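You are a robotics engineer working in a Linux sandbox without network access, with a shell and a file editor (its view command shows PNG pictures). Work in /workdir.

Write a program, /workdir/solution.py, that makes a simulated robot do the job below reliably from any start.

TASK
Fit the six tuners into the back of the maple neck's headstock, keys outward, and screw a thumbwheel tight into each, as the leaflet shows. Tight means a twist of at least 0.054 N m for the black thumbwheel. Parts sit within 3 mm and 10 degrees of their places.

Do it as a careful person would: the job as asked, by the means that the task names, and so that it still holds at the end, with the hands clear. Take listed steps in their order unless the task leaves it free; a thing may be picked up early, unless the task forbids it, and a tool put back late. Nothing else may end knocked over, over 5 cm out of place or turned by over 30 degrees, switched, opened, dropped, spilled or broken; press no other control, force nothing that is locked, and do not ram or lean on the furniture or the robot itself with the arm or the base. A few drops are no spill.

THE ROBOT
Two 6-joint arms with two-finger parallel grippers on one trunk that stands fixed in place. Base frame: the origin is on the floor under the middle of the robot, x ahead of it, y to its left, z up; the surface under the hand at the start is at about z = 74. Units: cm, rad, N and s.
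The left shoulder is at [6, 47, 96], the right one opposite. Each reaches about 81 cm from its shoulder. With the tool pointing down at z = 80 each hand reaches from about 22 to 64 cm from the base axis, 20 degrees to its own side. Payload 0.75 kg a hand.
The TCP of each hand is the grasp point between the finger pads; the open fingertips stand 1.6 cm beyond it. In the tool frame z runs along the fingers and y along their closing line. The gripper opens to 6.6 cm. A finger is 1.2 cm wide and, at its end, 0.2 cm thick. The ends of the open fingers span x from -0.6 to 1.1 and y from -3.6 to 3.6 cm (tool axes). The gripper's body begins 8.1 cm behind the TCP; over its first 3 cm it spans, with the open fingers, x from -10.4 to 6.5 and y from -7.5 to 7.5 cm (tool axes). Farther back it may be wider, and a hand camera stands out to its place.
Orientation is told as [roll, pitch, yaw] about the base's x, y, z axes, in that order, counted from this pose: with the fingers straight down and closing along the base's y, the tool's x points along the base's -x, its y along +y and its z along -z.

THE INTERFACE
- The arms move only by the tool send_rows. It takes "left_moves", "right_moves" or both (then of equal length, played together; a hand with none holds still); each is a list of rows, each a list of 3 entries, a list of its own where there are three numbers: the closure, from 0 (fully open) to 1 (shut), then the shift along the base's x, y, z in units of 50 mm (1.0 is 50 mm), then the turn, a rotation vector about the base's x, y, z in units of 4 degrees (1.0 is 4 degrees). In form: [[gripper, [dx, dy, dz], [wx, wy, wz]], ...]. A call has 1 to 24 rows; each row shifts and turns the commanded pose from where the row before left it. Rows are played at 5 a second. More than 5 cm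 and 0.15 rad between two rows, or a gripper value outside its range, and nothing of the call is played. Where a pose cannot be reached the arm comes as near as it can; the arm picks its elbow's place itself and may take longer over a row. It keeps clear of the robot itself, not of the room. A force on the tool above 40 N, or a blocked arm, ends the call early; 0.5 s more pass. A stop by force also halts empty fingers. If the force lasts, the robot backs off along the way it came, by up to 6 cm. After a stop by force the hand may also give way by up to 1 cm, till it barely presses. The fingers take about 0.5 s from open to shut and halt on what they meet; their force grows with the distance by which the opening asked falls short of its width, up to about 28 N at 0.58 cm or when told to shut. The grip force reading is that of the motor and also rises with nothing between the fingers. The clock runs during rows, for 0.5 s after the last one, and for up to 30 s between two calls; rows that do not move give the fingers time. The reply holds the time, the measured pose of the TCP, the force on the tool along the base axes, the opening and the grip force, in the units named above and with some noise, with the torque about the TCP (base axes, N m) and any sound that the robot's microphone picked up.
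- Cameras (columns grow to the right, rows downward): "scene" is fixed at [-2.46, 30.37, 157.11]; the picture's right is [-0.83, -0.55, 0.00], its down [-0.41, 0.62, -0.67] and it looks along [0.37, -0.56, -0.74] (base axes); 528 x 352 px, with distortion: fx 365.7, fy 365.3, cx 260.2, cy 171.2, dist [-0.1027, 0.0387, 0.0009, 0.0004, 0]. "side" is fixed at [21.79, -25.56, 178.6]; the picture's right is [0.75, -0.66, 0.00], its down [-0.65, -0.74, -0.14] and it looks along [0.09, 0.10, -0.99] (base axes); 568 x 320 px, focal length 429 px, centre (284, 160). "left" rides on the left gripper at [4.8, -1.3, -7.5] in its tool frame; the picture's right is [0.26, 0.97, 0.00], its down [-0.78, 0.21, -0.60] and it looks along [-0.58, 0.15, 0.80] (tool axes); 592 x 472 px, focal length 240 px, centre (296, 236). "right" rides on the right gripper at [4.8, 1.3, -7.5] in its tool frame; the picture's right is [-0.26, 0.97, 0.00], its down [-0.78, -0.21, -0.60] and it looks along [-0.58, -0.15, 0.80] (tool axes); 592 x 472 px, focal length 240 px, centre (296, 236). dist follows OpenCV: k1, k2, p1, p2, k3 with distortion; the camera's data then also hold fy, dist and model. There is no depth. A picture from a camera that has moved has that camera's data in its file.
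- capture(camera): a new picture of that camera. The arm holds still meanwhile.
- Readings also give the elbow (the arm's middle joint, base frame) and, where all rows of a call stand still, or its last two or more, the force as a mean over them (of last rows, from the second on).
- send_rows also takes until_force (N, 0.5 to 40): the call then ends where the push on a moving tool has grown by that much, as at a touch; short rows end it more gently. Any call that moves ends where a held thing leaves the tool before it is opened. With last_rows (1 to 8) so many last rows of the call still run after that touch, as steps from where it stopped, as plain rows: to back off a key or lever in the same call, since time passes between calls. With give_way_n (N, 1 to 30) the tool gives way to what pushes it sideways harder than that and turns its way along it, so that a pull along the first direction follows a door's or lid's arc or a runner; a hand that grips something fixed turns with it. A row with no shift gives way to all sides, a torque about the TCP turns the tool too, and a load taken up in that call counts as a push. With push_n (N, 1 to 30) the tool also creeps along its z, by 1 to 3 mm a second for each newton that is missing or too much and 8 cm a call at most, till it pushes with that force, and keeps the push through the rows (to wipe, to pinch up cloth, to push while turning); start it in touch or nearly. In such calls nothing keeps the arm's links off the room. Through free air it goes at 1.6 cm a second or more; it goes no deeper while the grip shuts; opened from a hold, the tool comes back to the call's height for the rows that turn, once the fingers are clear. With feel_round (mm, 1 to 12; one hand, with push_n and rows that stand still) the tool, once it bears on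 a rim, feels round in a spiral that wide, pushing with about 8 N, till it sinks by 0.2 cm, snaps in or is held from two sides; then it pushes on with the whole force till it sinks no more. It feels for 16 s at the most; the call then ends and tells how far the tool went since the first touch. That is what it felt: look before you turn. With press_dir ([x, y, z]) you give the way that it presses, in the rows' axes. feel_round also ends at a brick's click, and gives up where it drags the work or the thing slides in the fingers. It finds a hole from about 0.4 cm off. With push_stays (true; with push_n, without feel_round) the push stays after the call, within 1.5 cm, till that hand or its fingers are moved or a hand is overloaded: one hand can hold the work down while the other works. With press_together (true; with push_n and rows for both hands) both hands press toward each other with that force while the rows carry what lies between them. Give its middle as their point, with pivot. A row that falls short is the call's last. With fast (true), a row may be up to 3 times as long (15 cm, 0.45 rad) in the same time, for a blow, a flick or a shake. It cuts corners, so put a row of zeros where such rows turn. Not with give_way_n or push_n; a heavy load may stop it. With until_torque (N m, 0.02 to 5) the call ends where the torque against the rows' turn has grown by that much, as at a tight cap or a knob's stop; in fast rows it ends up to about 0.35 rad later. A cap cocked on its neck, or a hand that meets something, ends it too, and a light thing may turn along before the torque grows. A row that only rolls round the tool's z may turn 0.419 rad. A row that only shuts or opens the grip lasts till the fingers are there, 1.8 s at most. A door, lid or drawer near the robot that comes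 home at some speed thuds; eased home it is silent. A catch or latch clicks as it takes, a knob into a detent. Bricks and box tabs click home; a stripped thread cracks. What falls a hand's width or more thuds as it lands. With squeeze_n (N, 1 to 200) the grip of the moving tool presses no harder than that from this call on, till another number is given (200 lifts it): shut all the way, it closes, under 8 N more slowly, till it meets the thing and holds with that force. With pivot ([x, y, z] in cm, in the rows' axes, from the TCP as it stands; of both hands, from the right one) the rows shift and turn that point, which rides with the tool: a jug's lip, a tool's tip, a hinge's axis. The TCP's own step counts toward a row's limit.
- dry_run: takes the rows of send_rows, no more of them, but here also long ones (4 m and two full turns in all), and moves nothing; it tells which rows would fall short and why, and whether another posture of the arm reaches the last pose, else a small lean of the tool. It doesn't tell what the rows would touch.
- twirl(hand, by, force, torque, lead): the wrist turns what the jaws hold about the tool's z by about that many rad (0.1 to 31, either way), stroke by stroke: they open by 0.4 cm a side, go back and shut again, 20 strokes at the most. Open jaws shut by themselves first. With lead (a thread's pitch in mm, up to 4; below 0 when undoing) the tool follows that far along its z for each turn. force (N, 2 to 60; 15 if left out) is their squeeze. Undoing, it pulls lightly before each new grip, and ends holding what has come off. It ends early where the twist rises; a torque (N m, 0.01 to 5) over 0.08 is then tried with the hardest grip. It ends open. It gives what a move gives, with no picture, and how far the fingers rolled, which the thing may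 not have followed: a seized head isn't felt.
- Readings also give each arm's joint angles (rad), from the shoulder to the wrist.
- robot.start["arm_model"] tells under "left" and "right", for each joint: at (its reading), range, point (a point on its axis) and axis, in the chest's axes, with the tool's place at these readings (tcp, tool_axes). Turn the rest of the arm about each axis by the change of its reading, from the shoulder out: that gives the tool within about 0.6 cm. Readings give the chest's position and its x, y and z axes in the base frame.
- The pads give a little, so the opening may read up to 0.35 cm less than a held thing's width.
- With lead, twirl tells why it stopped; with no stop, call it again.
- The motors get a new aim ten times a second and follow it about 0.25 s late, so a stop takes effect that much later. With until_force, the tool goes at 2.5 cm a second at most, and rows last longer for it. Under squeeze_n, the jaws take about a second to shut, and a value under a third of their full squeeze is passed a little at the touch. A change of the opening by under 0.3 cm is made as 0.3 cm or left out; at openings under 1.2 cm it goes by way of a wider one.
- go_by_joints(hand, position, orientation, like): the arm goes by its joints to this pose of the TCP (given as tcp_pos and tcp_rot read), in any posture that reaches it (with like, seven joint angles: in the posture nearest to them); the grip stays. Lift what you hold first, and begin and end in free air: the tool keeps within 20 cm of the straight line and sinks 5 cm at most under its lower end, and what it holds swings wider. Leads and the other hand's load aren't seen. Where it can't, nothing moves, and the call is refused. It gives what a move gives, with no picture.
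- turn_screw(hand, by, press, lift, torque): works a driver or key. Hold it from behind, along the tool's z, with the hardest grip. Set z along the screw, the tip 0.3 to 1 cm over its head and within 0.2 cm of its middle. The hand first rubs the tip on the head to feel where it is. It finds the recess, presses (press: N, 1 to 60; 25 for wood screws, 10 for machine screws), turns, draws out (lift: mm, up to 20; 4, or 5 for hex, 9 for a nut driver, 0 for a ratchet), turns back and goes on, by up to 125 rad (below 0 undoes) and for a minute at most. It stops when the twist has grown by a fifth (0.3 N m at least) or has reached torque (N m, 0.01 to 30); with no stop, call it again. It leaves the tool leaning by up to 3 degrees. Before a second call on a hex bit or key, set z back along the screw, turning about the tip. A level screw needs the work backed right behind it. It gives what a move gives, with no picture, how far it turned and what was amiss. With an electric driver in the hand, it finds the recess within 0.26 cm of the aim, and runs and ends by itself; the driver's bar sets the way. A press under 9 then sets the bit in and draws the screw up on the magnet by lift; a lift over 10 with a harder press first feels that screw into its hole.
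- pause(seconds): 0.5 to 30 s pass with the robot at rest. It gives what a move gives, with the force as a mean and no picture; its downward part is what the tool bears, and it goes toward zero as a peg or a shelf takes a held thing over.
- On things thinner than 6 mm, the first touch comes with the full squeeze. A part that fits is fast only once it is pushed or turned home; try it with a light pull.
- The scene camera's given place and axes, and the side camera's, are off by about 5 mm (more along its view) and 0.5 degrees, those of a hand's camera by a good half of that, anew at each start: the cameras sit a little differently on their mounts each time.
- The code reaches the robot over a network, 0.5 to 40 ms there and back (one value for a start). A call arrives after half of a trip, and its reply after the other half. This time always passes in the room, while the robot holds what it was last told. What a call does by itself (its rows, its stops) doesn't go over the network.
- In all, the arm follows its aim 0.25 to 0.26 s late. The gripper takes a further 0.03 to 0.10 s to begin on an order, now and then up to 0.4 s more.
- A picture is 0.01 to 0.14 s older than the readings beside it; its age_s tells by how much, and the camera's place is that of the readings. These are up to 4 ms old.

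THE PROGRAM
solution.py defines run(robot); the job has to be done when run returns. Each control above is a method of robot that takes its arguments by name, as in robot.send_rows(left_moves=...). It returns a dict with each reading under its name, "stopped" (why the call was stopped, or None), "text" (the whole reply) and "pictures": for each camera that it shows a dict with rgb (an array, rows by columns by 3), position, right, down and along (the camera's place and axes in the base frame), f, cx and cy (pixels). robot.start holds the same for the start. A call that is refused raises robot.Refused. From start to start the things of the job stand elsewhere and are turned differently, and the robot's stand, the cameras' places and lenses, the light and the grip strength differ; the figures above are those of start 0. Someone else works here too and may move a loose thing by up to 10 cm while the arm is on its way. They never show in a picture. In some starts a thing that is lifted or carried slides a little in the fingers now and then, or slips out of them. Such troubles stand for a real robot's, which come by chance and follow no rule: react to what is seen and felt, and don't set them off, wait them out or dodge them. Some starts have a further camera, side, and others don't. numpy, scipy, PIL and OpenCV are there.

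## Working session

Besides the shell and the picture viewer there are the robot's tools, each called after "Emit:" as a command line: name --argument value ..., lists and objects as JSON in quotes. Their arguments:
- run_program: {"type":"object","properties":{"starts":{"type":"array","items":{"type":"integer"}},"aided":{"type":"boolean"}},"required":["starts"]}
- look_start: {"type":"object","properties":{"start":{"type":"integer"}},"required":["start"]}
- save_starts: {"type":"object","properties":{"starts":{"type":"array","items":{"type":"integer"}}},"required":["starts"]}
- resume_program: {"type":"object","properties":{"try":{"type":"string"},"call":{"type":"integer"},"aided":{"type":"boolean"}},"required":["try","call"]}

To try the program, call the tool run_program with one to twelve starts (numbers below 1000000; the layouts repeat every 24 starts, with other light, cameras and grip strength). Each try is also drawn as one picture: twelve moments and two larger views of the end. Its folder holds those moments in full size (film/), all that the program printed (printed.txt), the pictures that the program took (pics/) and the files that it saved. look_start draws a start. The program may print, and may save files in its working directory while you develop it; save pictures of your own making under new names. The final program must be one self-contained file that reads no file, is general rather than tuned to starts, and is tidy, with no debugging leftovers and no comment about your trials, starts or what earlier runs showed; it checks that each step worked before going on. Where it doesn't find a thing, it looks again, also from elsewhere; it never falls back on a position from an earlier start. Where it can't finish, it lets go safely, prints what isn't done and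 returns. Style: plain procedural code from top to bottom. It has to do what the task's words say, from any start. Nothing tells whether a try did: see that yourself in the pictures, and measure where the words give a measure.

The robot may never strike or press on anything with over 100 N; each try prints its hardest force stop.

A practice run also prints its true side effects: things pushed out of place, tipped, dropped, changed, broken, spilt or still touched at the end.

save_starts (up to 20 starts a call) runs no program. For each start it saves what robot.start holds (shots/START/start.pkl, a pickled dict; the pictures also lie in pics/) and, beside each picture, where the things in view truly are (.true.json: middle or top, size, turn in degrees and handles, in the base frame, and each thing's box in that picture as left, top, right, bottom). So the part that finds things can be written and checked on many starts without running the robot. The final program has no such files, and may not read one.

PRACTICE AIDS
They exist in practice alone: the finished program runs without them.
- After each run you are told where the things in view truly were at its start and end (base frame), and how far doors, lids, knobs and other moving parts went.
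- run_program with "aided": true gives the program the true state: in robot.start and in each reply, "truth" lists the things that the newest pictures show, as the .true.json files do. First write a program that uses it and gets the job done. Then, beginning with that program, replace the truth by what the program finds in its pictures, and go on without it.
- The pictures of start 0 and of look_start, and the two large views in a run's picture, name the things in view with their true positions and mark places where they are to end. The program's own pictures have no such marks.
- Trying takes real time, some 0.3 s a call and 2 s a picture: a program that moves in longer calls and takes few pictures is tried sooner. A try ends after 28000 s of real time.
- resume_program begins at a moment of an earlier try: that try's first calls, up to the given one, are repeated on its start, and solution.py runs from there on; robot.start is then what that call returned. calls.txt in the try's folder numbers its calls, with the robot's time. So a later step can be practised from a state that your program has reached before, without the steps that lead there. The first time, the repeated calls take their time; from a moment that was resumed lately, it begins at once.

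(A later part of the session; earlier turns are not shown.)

Emit:
run_program --starts '[0,4,12,15]' --aided true

```text
start 0: the program ran to its end; ended at 2515 s after 1366 calls; force stops 0; side effects: none; picture: runs/027_start0/film.png
truly, at the start (base frame, cm): treble side tuner middle [31.5, 7.7, 75.3], turned -34.0 degrees; treble side tuner middle [40.5, -5.5, 76.6], turned -90.0 degrees; treble side tuner middle [40.5, -11.0, 76.6], turned -90.0 degrees; bass side tuner middle [41.5, 7.4, 75.3], turned -157.0 degrees; bass side tuner middle [33.1, -5.5, 76.6], turned -90.0 degrees; bass side tuner middle [33.1, -11.0, 76.6], turned -90.0 degrees; black thumbwheel middle [29.0, -15.8, 74.8], turned -2.0 degrees; black thumbwheel middle [46.5, -18.2, 74.8], turned -6.0 degrees; black thumbwheel middle [29.2, -19.9, 74.8], turned 170.0 degrees; black thumbwheel middle [29.7, -25.0, 74.8], turned -121.0 degrees; black thumbwheel middle [46.2, -30.8, 74.8], turned 15.0 degrees; black thumbwheel middle [34.4, -41.0, 74.8], turned 170.0 degrees; tuner block middle [36.8, -5.8, 75.6], turned -90.0 degrees; maple guitar neck middle [54.3, -29.2, 77.6], turned -90.0 degrees; red tape gun middle [45.7, 19.4, 76.9], turned 2.0 degrees; thumbwheel block middle [38.3, -27.0, 74.8], turned -90.0 degrees
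truly, at the end (base frame, cm): treble side tuner middle [58.5, -4.3, 78.0], turned -94.0 degrees; treble side tuner middle [58.5, -0.3, 78.0], turned -94.0 degrees; treble side tuner middle [58.5, -8.3, 78.0], turned -94.0 degrees; bass side tuner middle [50.1, -8.2, 78.0], turned -89.0 degrees; bass side tuner middle [50.1, -4.1, 78.0], turned -94.0 degrees; bass side tuner middle [50.1, -0.1, 78.0], turned -94.0 degrees; black thumbwheel middle [27.6, -6.8, 74.8], turned 0.0 degrees; black thumbwheel middle [57.0, -4.7, 80.0], turned 49.0 degrees; black thumbwheel middle [51.6, -0.7, 80.0], turned 113.0 degrees; black thumbwheel middle [51.6, -4.7, 80.0], turned -116.0 degrees; black thumbwheel middle [57.0, -8.7, 80.0], turned 72.0 degrees; black thumbwheel middle [57.0, -0.7, 80.0], turned -135.0 degrees; tuner block middle [36.7, -5.7, 75.6], turned -90.0 degrees; thumbwheel block middle [38.3, -27.0, 74.8], turned -90.0 degrees; brown carton right bottom flap middle [34.8, 39.0, 74.4], turned to -0.0 degrees (shut 90.0, open 0.0); brown carton back bottom flap middle [34.4, 42.5, 75.1], turned to 0.0 degrees (shut 90.0, open 0.0)
truly, parts that move: brown carton right bottom flap turns from 90 (shut) to 0 (open) degrees: -0 at the start, -0 to -0 on the way, -0 at the end; brown carton back bottom flap turns from 90 (shut) to 0 (open) degrees: 0 at the start, 0 to 0 on the way, 0 at the end; brown carton right wall turns from 90 (shut) to 0 (open) degrees: 2 at the start, 2 to 2 on the way, 2 at the end
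END MARK 333133 2514.8

start 4: the program ran to its end; ended at 2069 s after 1177 calls; force stops 0; side effects: none; picture: runs/027_start4/film.png
truly, at the start (base frame, cm): treble side tuner middle [43.1, 3.8, 76.6], turned -88.0 degrees; treble side tuner middle [43.4, -1.7, 76.6], turned -88.0 degrees; treble side tuner middle [43.6, -7.2, 76.6], turned -88.0 degrees; bass side tuner middle [35.8, 3.5, 76.6], turned -88.0 degrees; bass side tuner middle [36.0, -2.0, 76.6], turned -88.0 degrees; bass side tuner middle [36.3, -7.5, 76.6], turned -88.0 degrees; black thumbwheel middle [29.0, -26.9, 74.8], turned -49.0 degrees; black thumbwheel middle [34.0, -29.1, 75.6], turned -123.0 degrees; black thumbwheel middle [46.0, -42.0, 74.8], turned 51.0 degrees; black thumbwheel middle [32.7, -40.8, 74.8], turned -32.0 degrees; black thumbwheel middle [30.6, -15.2, 74.8], turned 65.0 degrees; black thumbwheel middle [47.1, -31.1, 74.8], turned -91.0 degrees; tuner block middle [39.7, -2.0, 75.6], turned -88.0 degrees; thumbwheel block middle [38.3, -27.0, 74.8], turned -90.0 degrees; maple guitar neck middle [54.3, -29.2, 77.6], turned -90.0 degrees; red tape gun middle [45.7, 19.4, 76.9], turned 2.0 degrees
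truly, at the end (base frame, cm): treble side tuner middle [58.6, -8.3, 78.0], turned -92.0 degrees; treble side tuner middle [58.6, -0.4, 78.0], turned -92.0 degrees; treble side tuner middle [58.6, -4.3, 78.0], turned -92.0 degrees; bass side tuner middle [50.3, -4.2, 78.0], turned -92.0 degrees; bass side tuner middle [50.3, -8.3, 78.0], turned -90.0 degrees; bass side tuner middle [50.3, -0.2, 78.0], turned -91.0 degrees; black thumbwheel middle [57.1, -0.8, 80.1], turned 0.0 degrees; black thumbwheel middle [51.7, -4.7, 80.1], turned 161.0 degrees; black thumbwheel middle [48.6, -26.2, 74.7], turned -34.0 degrees; black thumbwheel middle [57.1, -4.7, 80.1], turned -157.0 degrees; black thumbwheel middle [57.1, -8.7, 80.1], turned 29.0 degrees; black thumbwheel middle [51.8, -0.7, 80.1], turned -32.0 degrees; maple guitar neck middle [54.3, -29.0, 77.6], turned -90.0 degrees; thumbwheel block middle [38.4, -27.0, 74.8], turned -90.0 degrees; brown carton right bottom flap middle [34.8, 39.0, 74.4], turned to -0.0 degrees (shut 90.0, open 0.0); brown carton back bottom flap middle [34.4, 42.5, 75.1], turned to 0.0 degrees (shut 90.0, open 0.0)
truly, parts that move: brown carton right bottom flap turns from 90 (shut) to 0 (open) degrees: -0 at the start, -0 to -0 on the way, -0 at the end; brown carton back bottom flap turns from 90 (shut) to 0 (open) degrees: 0 at the start, 0 to 0 on the way, 0 at the end; brown carton right wall turns from 90 (shut) to 0 (open) degrees: 2 at the start, 2 to 2 on the way, 2 at the end
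END MARK 333133 2068.5

start 12: the program ran to its end; ended at 3090 s after 1677 calls; force stops 0; side effects: none; picture: runs/027_start12/film.png
truly, at the start (base frame, cm): treble side tuner middle [45.1, 6.9, 75.3], turned -3.0 degrees; treble side tuner middle [40.5, -5.5, 76.6], turned -90.0 degrees; treble side tuner middle [40.5, -11.0, 76.6], turned -90.0 degrees; bass side tuner middle [35.5, 6.5, 75.3], turned -29.0 degrees; bass side tuner middle [33.1, -5.5, 76.6], turned -90.0 degrees; bass side tuner middle [36.5, -17.4, 74.8], turned -36.0 degrees; black thumbwheel middle [29.2, -15.6, 74.8], turned 91.0 degrees; black thumbwheel middle [39.2, -40.6, 74.8], turned -168.0 degrees; black thumbwheel middle [33.5, -37.0, 74.8], turned 86.0 degrees; black thumbwheel middle [46.5, -37.2, 74.8], turned -167.0 degrees; black thumbwheel middle [28.6, -25.0, 74.8], turned -161.0 degrees; black thumbwheel middle [46.1, -28.7, 74.8], turned 65.0 degrees; thumbwheel block middle [38.3, -27.0, 74.8], turned -90.0 degrees; maple guitar neck middle [54.3, -29.2, 77.6], turned -90.0 degrees; tuner block middle [36.8, -5.7, 75.6], turned -90.0 degrees; red tape gun middle [45.7, 19.4, 76.9], turned 2.0 degrees
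truly, at the end (base frame, cm): treble side tuner middle [58.5, -8.0, 78.0], turned -93.0 degrees; treble side tuner middle [58.4, -3.9, 78.0], turned -91.0 degrees; treble side tuner middle [58.5, 0.1, 78.0], turned -94.0 degrees; bass side tuner middle [50.1, -3.8, 78.0], turned -94.0 degrees; bass side tuner middle [50.1, 0.2, 78.0], turned -94.0 degrees; bass side tuner middle [50.1, -7.8, 78.0], turned -94.0 degrees; black thumbwheel middle [57.0, -8.3, 80.0], turned 56.0 degrees; black thumbwheel middle [57.0, -0.3, 80.0], turned -138.0 degrees; black thumbwheel middle [57.0, -4.3, 80.0], turned 109.0 degrees; black thumbwheel middle [51.6, -0.3, 80.0], turned -122.0 degrees; black thumbwheel middle [51.6, -8.3, 80.0], turned -92.0 degrees; black thumbwheel middle [51.6, -4.3, 80.0], turned 154.0 degrees; tuner block middle [36.8, -5.8, 75.6], turned -90.0 degrees; tuner leaflet middle [73.1, -15.4, 87.3], turned -93.0 degrees; maple guitar neck middle [54.2, -28.6, 77.6], turned -90.0 degrees; thumbwheel block middle [38.3, -27.0, 74.8], turned -90.0 degrees
truly, parts that move: brown carton right bottom flap turns from 90 (shut) to 0 (open) degrees: -0 at the start, -0 to -0 on the way, -0 at the end; brown carton back bottom flap turns from 90 (shut) to 0 (open) degrees: 0 at the start, 0 to 0 on the way, 0 at the end; brown carton right wall turns from 90 (shut) to 0 (open) degrees: 2 at the start, 2 to 2 on the way, 2 at the end
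END MARK 333333 3089.8

start 15: the program ran to its end; ended at 672 s after 332 calls; force stops 0; side effects: none; picture: runs/027_start15/film.png
truly, at the start (base frame, cm): treble side tuner middle [37.8, 4.6, 75.3], turned 176.0 degrees; treble side tuner middle [42.3, -5.2, 76.6], turned -88.0 degrees; treble side tuner middle [42.5, -10.7, 76.6], turned -88.0 degrees; bass side tuner middle [34.8, 0.0, 76.6], turned -88.0 degrees; bass side tuner middle [35.0, -5.5, 76.6], turned -88.0 degrees; bass side tuner middle [35.2, -11.0, 76.6], turned -88.0 degrees; black thumbwheel middle [43.0, -21.3, 74.9], turned -25.0 degrees; black thumbwheel middle [40.2, -40.1, 74.8], turned 91.0 degrees; black thumbwheel middle [33.2, -38.8, 74.8], turned -100.0 degrees; black thumbwheel middle [29.4, -5.9, 74.8], turned 54.0 degrees; black thumbwheel middle [28.5, -15.2, 74.8], turned 3.0 degrees; black thumbwheel middle [30.0, -19.6, 74.8], turned -57.0 degrees; maple guitar neck middle [54.3, -29.2, 77.6], turned -90.0 degrees; thumbwheel block middle [39.1, -28.2, 74.8], turned -111.0 degrees; tuner block middle [38.7, -5.6, 75.6], turned -88.0 degrees; red tape gun middle [45.7, 19.4, 76.9], turned 2.0 degrees
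truly, at the end (base frame, cm): treble side tuner middle [30.7, 5.5, 75.3], turned -111.0 degrees; treble side tuner middle [58.6, -0.4, 78.0], turned -90.0 degrees; treble side tuner middle [60.2, -1.7, 75.3], turned 108.0 degrees; bass side tuner middle [34.8, 0.0, 76.6], turned -87.0 degrees; bass side tuner middle [35.0, -5.5, 76.6], turned -87.0 degrees; bass side tuner middle [35.3, -11.0, 76.6], turned -87.0 degrees; black thumbwheel middle [43.0, -21.3, 74.9], turned -25.0 degrees; black thumbwheel middle [40.2, -40.1, 74.8], turned 91.0 degrees; black thumbwheel middle [33.2, -38.8, 74.8], turned -100.0 degrees; black thumbwheel middle [29.4, -5.9, 74.8], turned 54.0 degrees; black thumbwheel middle [28.5, -15.2, 74.8], turned 3.0 degrees; black thumbwheel middle [30.0, -19.6, 74.8], turned -57.0 degrees; tuner block middle [38.7, -5.5, 75.6], turned -87.0 degrees; red tape gun middle [45.7, 19.4, 76.9], turned 2.0 degrees; thumbwheel block middle [39.1, -28.2, 74.8], turned -111.0 degrees; brown carton right bottom flap middle [34.8, 39.0, 74.4], turned to -0.0 degrees (shut 90.0, open 0.0)
truly, parts that move: brown carton right bottom flap turns from 90 (shut) to 0 (open) degrees: -0 at the start, -0 to -0 on the way, -0 at the end; brown carton back bottom flap turns from 90 (shut) to 0 (open) degrees: 0 at the start, 0 to 0 on the way, 0 at the end; brown carton right wall turns from 90 (shut) to 0 (open) degrees: 2 at the start, 2 to 2 on the way, 2 at the end
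END MARK 001000 671.6
```

```bash
cd /workdir; cut -c1-230 runs/027_start15/out.txt
```

```text
[18 24s c2] find_headstock: [55.05 -5.04 78.6 ] yaw -0.0 d[ 0.75 -0.04  0.  ] err[  5.27   4.41  -5.56 -18.22 -27.66  12.88]
[42 52s c19] survey: [[39.3, -5.8, 77.2], [39.8, -28.3, 75.6]]
     w[ 33.86 -38.78  74.86] y0 t4 s0.89 |true[ 0.09 -0.06 -0.06] y-100 t0
     w[30.12 -6.04 74.84] y1 t1 s0.88 |true[ 0.03  0.1  -0.04] y54 t0
     w[ 30.68 -19.63  74.79] y-0 t0 s0.86 |true[ 0.07 -0.01  0.01] y-57 t0
     w[ 40.95 -40.11  74.85] y2 t1 s0.84 |true[-0.   -0.03 -0.05] y91 t0
     t*[41.62 -5.74 77.13] y-87 t2 s0.72 |true[-0.    0.01  0.04] y-88 t0
     t*[ 41.81 -11.25  77.21] y-87 t1 s0.72 |true[ 0.01  0.03 -0.02] y-88 t0
     w[ 29.16 -15.28  74.86] y-0 t2 s0.79 |true[ 0.09  0.04 -0.06] y3 t0
     b*[37.19 -5.93 77.1 ] y-88 t2 s0.70 |true[0.04 0.03 0.05] y-88 t0
     b*[36.96 -0.47 77.18] y-89 t0 s0.70 |true[0.06 0.06 0.01] y-88 t0
     b*[ 37.35 -11.45  77.25] y-89 t1 s0.68 |true[ 0.07  0.04 -0.06] y-88 t0
     t[37.12  5.34 75.46] y171 t91 s0.61 |true[-0.01 -0.08  0.06] y176 t90
     w[ 43.69 -21.28  74.92] y36 t90 s0.66 |true[ 0.06 -0.06 -0.02] y-25 t90
MARK 000000 42
[48 82s c3] inspect: t*[ 41.83 -11.24  77.2 ] y-87 t2 s0.80 |true[-0.01  0.01 -0.02] y-88 t0 n=12
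[56 98s c0] take: True w1.85 h73 l47 s1 open1.84 t[ 41.81 -11.28  80.12] y-87 t2 s0.00 |true[ 0.11 -0.06 -0.02] y-93 t3
[57 98s c0] check_hold: True open1.84 at[0.44 0.08 0.55] hold[0.08 0.04 0.7 ] z[-0.65  0.25 -0.72] t[ 41.71 -11.35  80.2 ] y-88 t3 s0.00 |true[ 0.22  0.02 -0.1 ] y-93 t3
[59 103s c0] check_hold: True open1.84 at[0.49 0.11 0.44] hold[-0.    0.11  0.66] z[-0.66  0.24 -0.71] t[57.69 -1.11 81.81] y-90 t1 s0.00 |true[ 0.21  0.08 -0.12] y-95 t1
[59 103s c0] carry: t*[57.75 -1.04 78.6 ] y-90 t0 s0.00 hole2 h69 l44 s-1
[69 126s c0] feel_for_hole: t[57.89 -0.85 79.06] y-92 t3 s0.00 |true[ 0.07 -0.55  0.06] y-110 t10
[70 144s c0] feel_for_hole: t[57.38 -1.37 78.74] y-93 t7 s0.00 |true[ 0.25 -0.22  0.21] y-111 t6
[70 144s c0] insert: True off[-0.37 -0.33  0.14] t[57.38 -1.37 78.74] y-93 t7 s0.00 |true[ 0.25 -0.22  0.21] y-111 t6
[81 160s c2] review: 2 head[55.05 -5.04] true[array([54.95, -5.14])] n=13 None
[81 160s c7] next_step: MARK 000000
[87 169s c1] inspect: t*[57.54 -1.19 78.93] y-111 t9 s0.67 |true[ 0.07  0.03 -0.06] y-111 t8 n=13
[94 182s c0] take: True w1.85 h50 l44 s1 open1.84 t[57.4 -1.3 81.8] y-110 t8 s0.00 |true[ 0.01 -0.07 -0.01] y-117 t7
[95 182s c0] check_hold: True open1.84 at[0.36 0.03 0.77] hold[ 0.16 -0.02  0.84] z[-0.54  0.2  -0.82] t[57.34 -1.32 81.75] y-110 t8 s0.00 |true[ 0.07 -0.05  0.05] y-117 t7
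[97 185s c0] check_hold: True open1.82 at[0.41 0.06 0.7 ] hold[0.12 0.04 0.8 ] z[-0.58  0.2  -0.79] t[57.74 -1.07 82.2 ] y-89 t2 s0.00 |true[0.16 0.04 0.01] y-96 t1
[97 185s c0] carry: t*[57.75 -1.04 78.6 ] y-90 t0 s0.00 hole2 h70 l35 s-0
[107 207s c0] feel_for_hole: t[57.69 -0.97 78.95] y-90 t3 s0.00 |true[ 0.09 -0.6   0.08] y-108 t5
[108 225s c0] feel_for_hole: t[57.77 -1.2  78.59] y-86 t5 s0.00 |true[ 0.23 -0.27  0.28] y-105 t10
[108 225s c0] insert: True off[ 0.02 -0.16 -0.01] t[57.77 -1.2  78.59] y-86 t5 s0.00 |true[ 0.23 -0.27  0.28] y-105 t10
[119 241s c2] review: 2 head[55.05 -5.04] true[array([55.05, -5.04])] n=13 None
[119 241s c5] next_step: MARK 000000
[125 251s c1] inspect: t*[57.89 -1.12 78.92] y-105 t7 s0.67 |true[0.04 0.09 0.02] y-105 t9 n=13
[132 264s c0] take: True w1.85 h58 l47 s3 open1.84 t[57.75 -1.03 82.07] y-104 t7 s0.00 |true[ 0.08  0.08 -0.03] y-107 t7
[133 264s c0] check_hold: True open1.84 at[0.34 0.07 0.61] hold[ 0.14 -0.    0.69] z[-0.61  0.24 -0.76] t[57.65 -1.05 82.13] y-105 t7 s0.00 |true[ 0.2   0.12 -0.04] y-108 t7
[135 267s c0] check_hold: True open1.84 at[0.4  0.08 0.5 ] hold[0.05 0.05 0.64] z[-0.62  0.24 -0.75] t[57.62 -1.28 81.56] y-90 t1 s0.00 |true[ 0.18  0.24 -0.05] y-93 t1
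[135 267s c0] carry: t*[57.75 -1.04 78.6 ] y-90 t0 s0.00 hole2 h69 l40 s-2
[142 275s c0] move_to: FAILED off[0.28 0.37 1.45]
[143 292s c0] feel_for_hole: t[57.95 -0.64 80.91] y-89 t3 s0.00 |true[ 0.24 -0.25  0.32] y-108 t3
[144 304s c0] feel_for_hole: t[58.1  -0.88 80.25] y-89 t3 s0.00 |true[0.29 0.18 0.99] y-106 t31
[145 313s c0] feel_for_hole: t[58.49 -0.94 79.12] y-89 t5 s0.00 |true[0.29 0.34 1.77] y-95 t61
[147 334s c0] feel_for_hole: t[58.72 -0.31 78.76] y-95 t5 s0.00 |true[0.32 0.36 1.73] y-101 t61
[147 334s c0] insert: True off[0.97 0.74 0.16] t[58.72 -0.31 78.76] y-95 t5 s0.00 |true[0.32 0.36 1.73] y-101 t61
[158 350s c2] review: 2 head[55.05 -5.04] true[array([55.05, -5.04])] n=13 None
[158 350s c5] next_step: MARK 000000
[164 362s c2] inspect: t*[41.68 -5.72 77.08] y-87 t2 s0.79 |true[ 0.04 -0.01  0.12] y-87 t0 n=14
[172 378s c0] take: True w1.85 h73 l47 s1 open1.82 t[41.64 -5.81 80.14] y-88 t1 s0.00 |true[ 0.08 -0.1   0.15] y-95 t2
[173 378s c0] check_hold: True open1.82 at[0.37 0.05 0.55] hold[0.16 0.01 0.65] z[-0.69  0.24 -0.69] t[41.58 -5.86 80.32] y-87 t1 s0.00 |true[ 0.14 -0.05 -0.03] y-95 t2
[175 383s c0] check_hold: True open1.82 at[0.44 0.08 0.44] hold[0.06 0.08 0.62] z[-0.69  0.24 -0.68] t[57.63 -1.37 81.69] y-90 t1 s0.00 |true[ 0.27  0.03 -0.08] y-98 t1
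[175 383s c0] carry: t*[57.75 -1.04 78.6 ] y-90 t0 s0.00 hole2 h71 l46 s2
[184 402s c0] feel_for_hole: t[57.78 -1.07 78.88] y-87 t2 s0.00 |true[ 0.22 -0.35  0.06] y-108 t1
[185 411s c0] feel_for_hole: t[57.78 -1.17 78.74] y-84 t5 s0.00 |true[ 0.24 -0.25  0.15] y-104 t7
[185 411s c0] insert: True off[ 0.03 -0.13  0.14] t[57.78 -1.17 78.74] y-84 t5 s0.00 |true[ 0.24 -0.25  0.15] y-104 t7
[195 426s c2] review: 2 head[55.05 -5.04] true[array([55.05, -4.94])] n=13 None
[195 426s c6] next_step: MARK 000000
[201 436s c2] inspect: t*[57.88 -0.98 79.04] y-100 t20 s0.56 |true[0.34 0.08 0.27] y-99 t10 n=13
[212 452s c0] take: True w2.38 h35 l32 s12 open2.45 t[57.81 -1.05 81.95] y-100 t20 s0.00 |true[0.31 0.05 0.27] y-99 t10
[213 452s c0] check_hold: True open2.45 at[ 0.58 -0.28  0.48] hold[-0.28 -0.03  0.75] z[-0.3   0.62 -0.72] t[57.73 -1.1  81.94] y-100 t18 s0.00 |true[0.37 0.09 0.24] y-99 t10
[215 455s c0] check_hold: True open2.45 at[ 0.42 -0.28  0.58] hold[-0.23 -0.06  0.73] z[-0.26  0.5  -0.83] t[57.94 -0.87 81.87] y-88 t10 s0.00 |true[0.1  0.07 0.06] y-89 t10
[217 459s c0] check_hold: True open2.45 at[ 0.45 -0.28  0.52] hold[-0.25 -0.02  0.7 ] z[-0.26  0.5  -0.83] t[57.75 -1.11 81.88] y-91 t0 s0.00 |true[0.14 0.09 0.02] y-91 t0
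[217 459s c1] carry: t*[57.75 -1.04 78.6 ] y-90 t0 s0.00 hole2 h27 l34 s4
[231 474s c0] insert: True off[0.14 0.11 0.03] t[57.89 -0.93 78.63] y-90 t0 s0.00 |true[0.11 0.09 0.06] y-90 t0
[240 486s c2] review: 2 head[55.05 -5.04] true[array([55.05, -4.94])] n=12 t*[57.91 -0.93 78.62] y-89 t1 s0.62 |true[-0.    0.07 -0.03] y-90 t0
[240 486s c5] next_step: MARK 001000
[247 497s c1] inspect: t[37.1   5.31 75.32] y165 t92 s0.70 |true[ 0.01 -0.03  0.16] y176 t90 n=12
[256 513s c0] take: True w1.85 h55 l16 s-8 open1.77 t[37.18  5.37 76.99] y166 t91 s0.00 |true[0.04 0.02 0.09] y179 t90
[257 513s c0] check_hold: True open1.77 at[ 0.71  0.06 -0.1 ] hold[0.08 0.06 0.71] z[-0.97  0.    0.25] t[37.11  5.35 77.02] y167 t91 s0.00 |true[0.11 0.04 0.07] y179 t90
[260 519s c0] check_hold: True open1.77 at[ 0.76  0.12 -0.23] hold[-0.    0.13  0.79] z[-0.96  0.    0.29] t[30.52  3.87 76.83] y-125 t93 s0.00 |true[ 0.06  0.19 -0.01] y-102 t89
[260 519s c0] carry: t[30.35  3.99 75.4 ] y-111 t90 s0.00 h127 l17 s-10
[265 527s c0] lay_down: t[30.37  3.96 75.42] y-111 t90 s1.00 |true[0.   0.3  0.04] y-111 t90
[265 527s c3] next_step: MARK 001000
[272 540s c1] inspect: t[30.37  4.22 75.3 ] y-112 t90 s0.72 |true[-0.    0.05  0.18] y-111 t90 n=12
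[275 548s c0] move_to: FAILED off[-0.11 -0.39  5.61]
[276 550s c0] take: False w1.85 h0 l44 flip s-19 open3.08 
[276 550s c1] next_step: MARK 001000
[282 560s c1] inspect: t[30.37  4.22 75.36] y-111 t90 s0.72 |true[0.   0.05 0.14] y-111 t90 n=12
[286 572s c0] move_to: FAILED off[-0.16 -0.78  5.84]
[287 574s c0] take: False w1.85 h-0 l43 flip s-18 open3.08 
[287 574s c1] next_step: MARK 001000
[293 585s c1] inspect: t[30.37  4.25 75.28] y-112 t90 s0.69 |true[0.   0.01 0.19] y-111 t90 n=12
[297 597s c0] move_to: FAILED off[-0.21 -1.29  4.81]
[298 599s c0] take: False w1.85 h5 l39 flip s-19 open3.08 
[298 599s c2] next_step: MARK 001000
[304 610s c2] inspect: t[30.35  4.23 75.39] y-116 t91 s0.72 |true[0.01 0.05 0.12] y-111 t90 n=12
[309 622s c0] move_to: FAILED off[-0.31 -0.53  4.22]
[310 624s c0] take: False w1.85 h2 l39 flip s-17 open3.08 
[310 624s c5] next_step: MARK 001000
[316 633s c2] inspect: t[30.32  4.22 75.42] y-119 t91 s0.72 |true[0.03 0.08 0.11] y-111 t90 n=12
[320 644s c0] move_to: FAILED off[-0.67 -1.53  5.77]
[321 645s c0] take: False w1.85 h-3 l43 flip s-16 open3.08 
[321 645s c2] next_step: MARK 001000
[327 658s c1] inspect: t[30.34  4.25 75.36] y-110 t90 s0.72 |true[0.02 0.03 0.16] y-111 t90 n=12
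[331 670s c0] move_to: FAILED off[-0.69 -1.9   4.66]
[332 672s c0] take: False w1.85 h2 l38 flip s-17 open3.08 
[332 672s c3] next_step: MARK 001000
```

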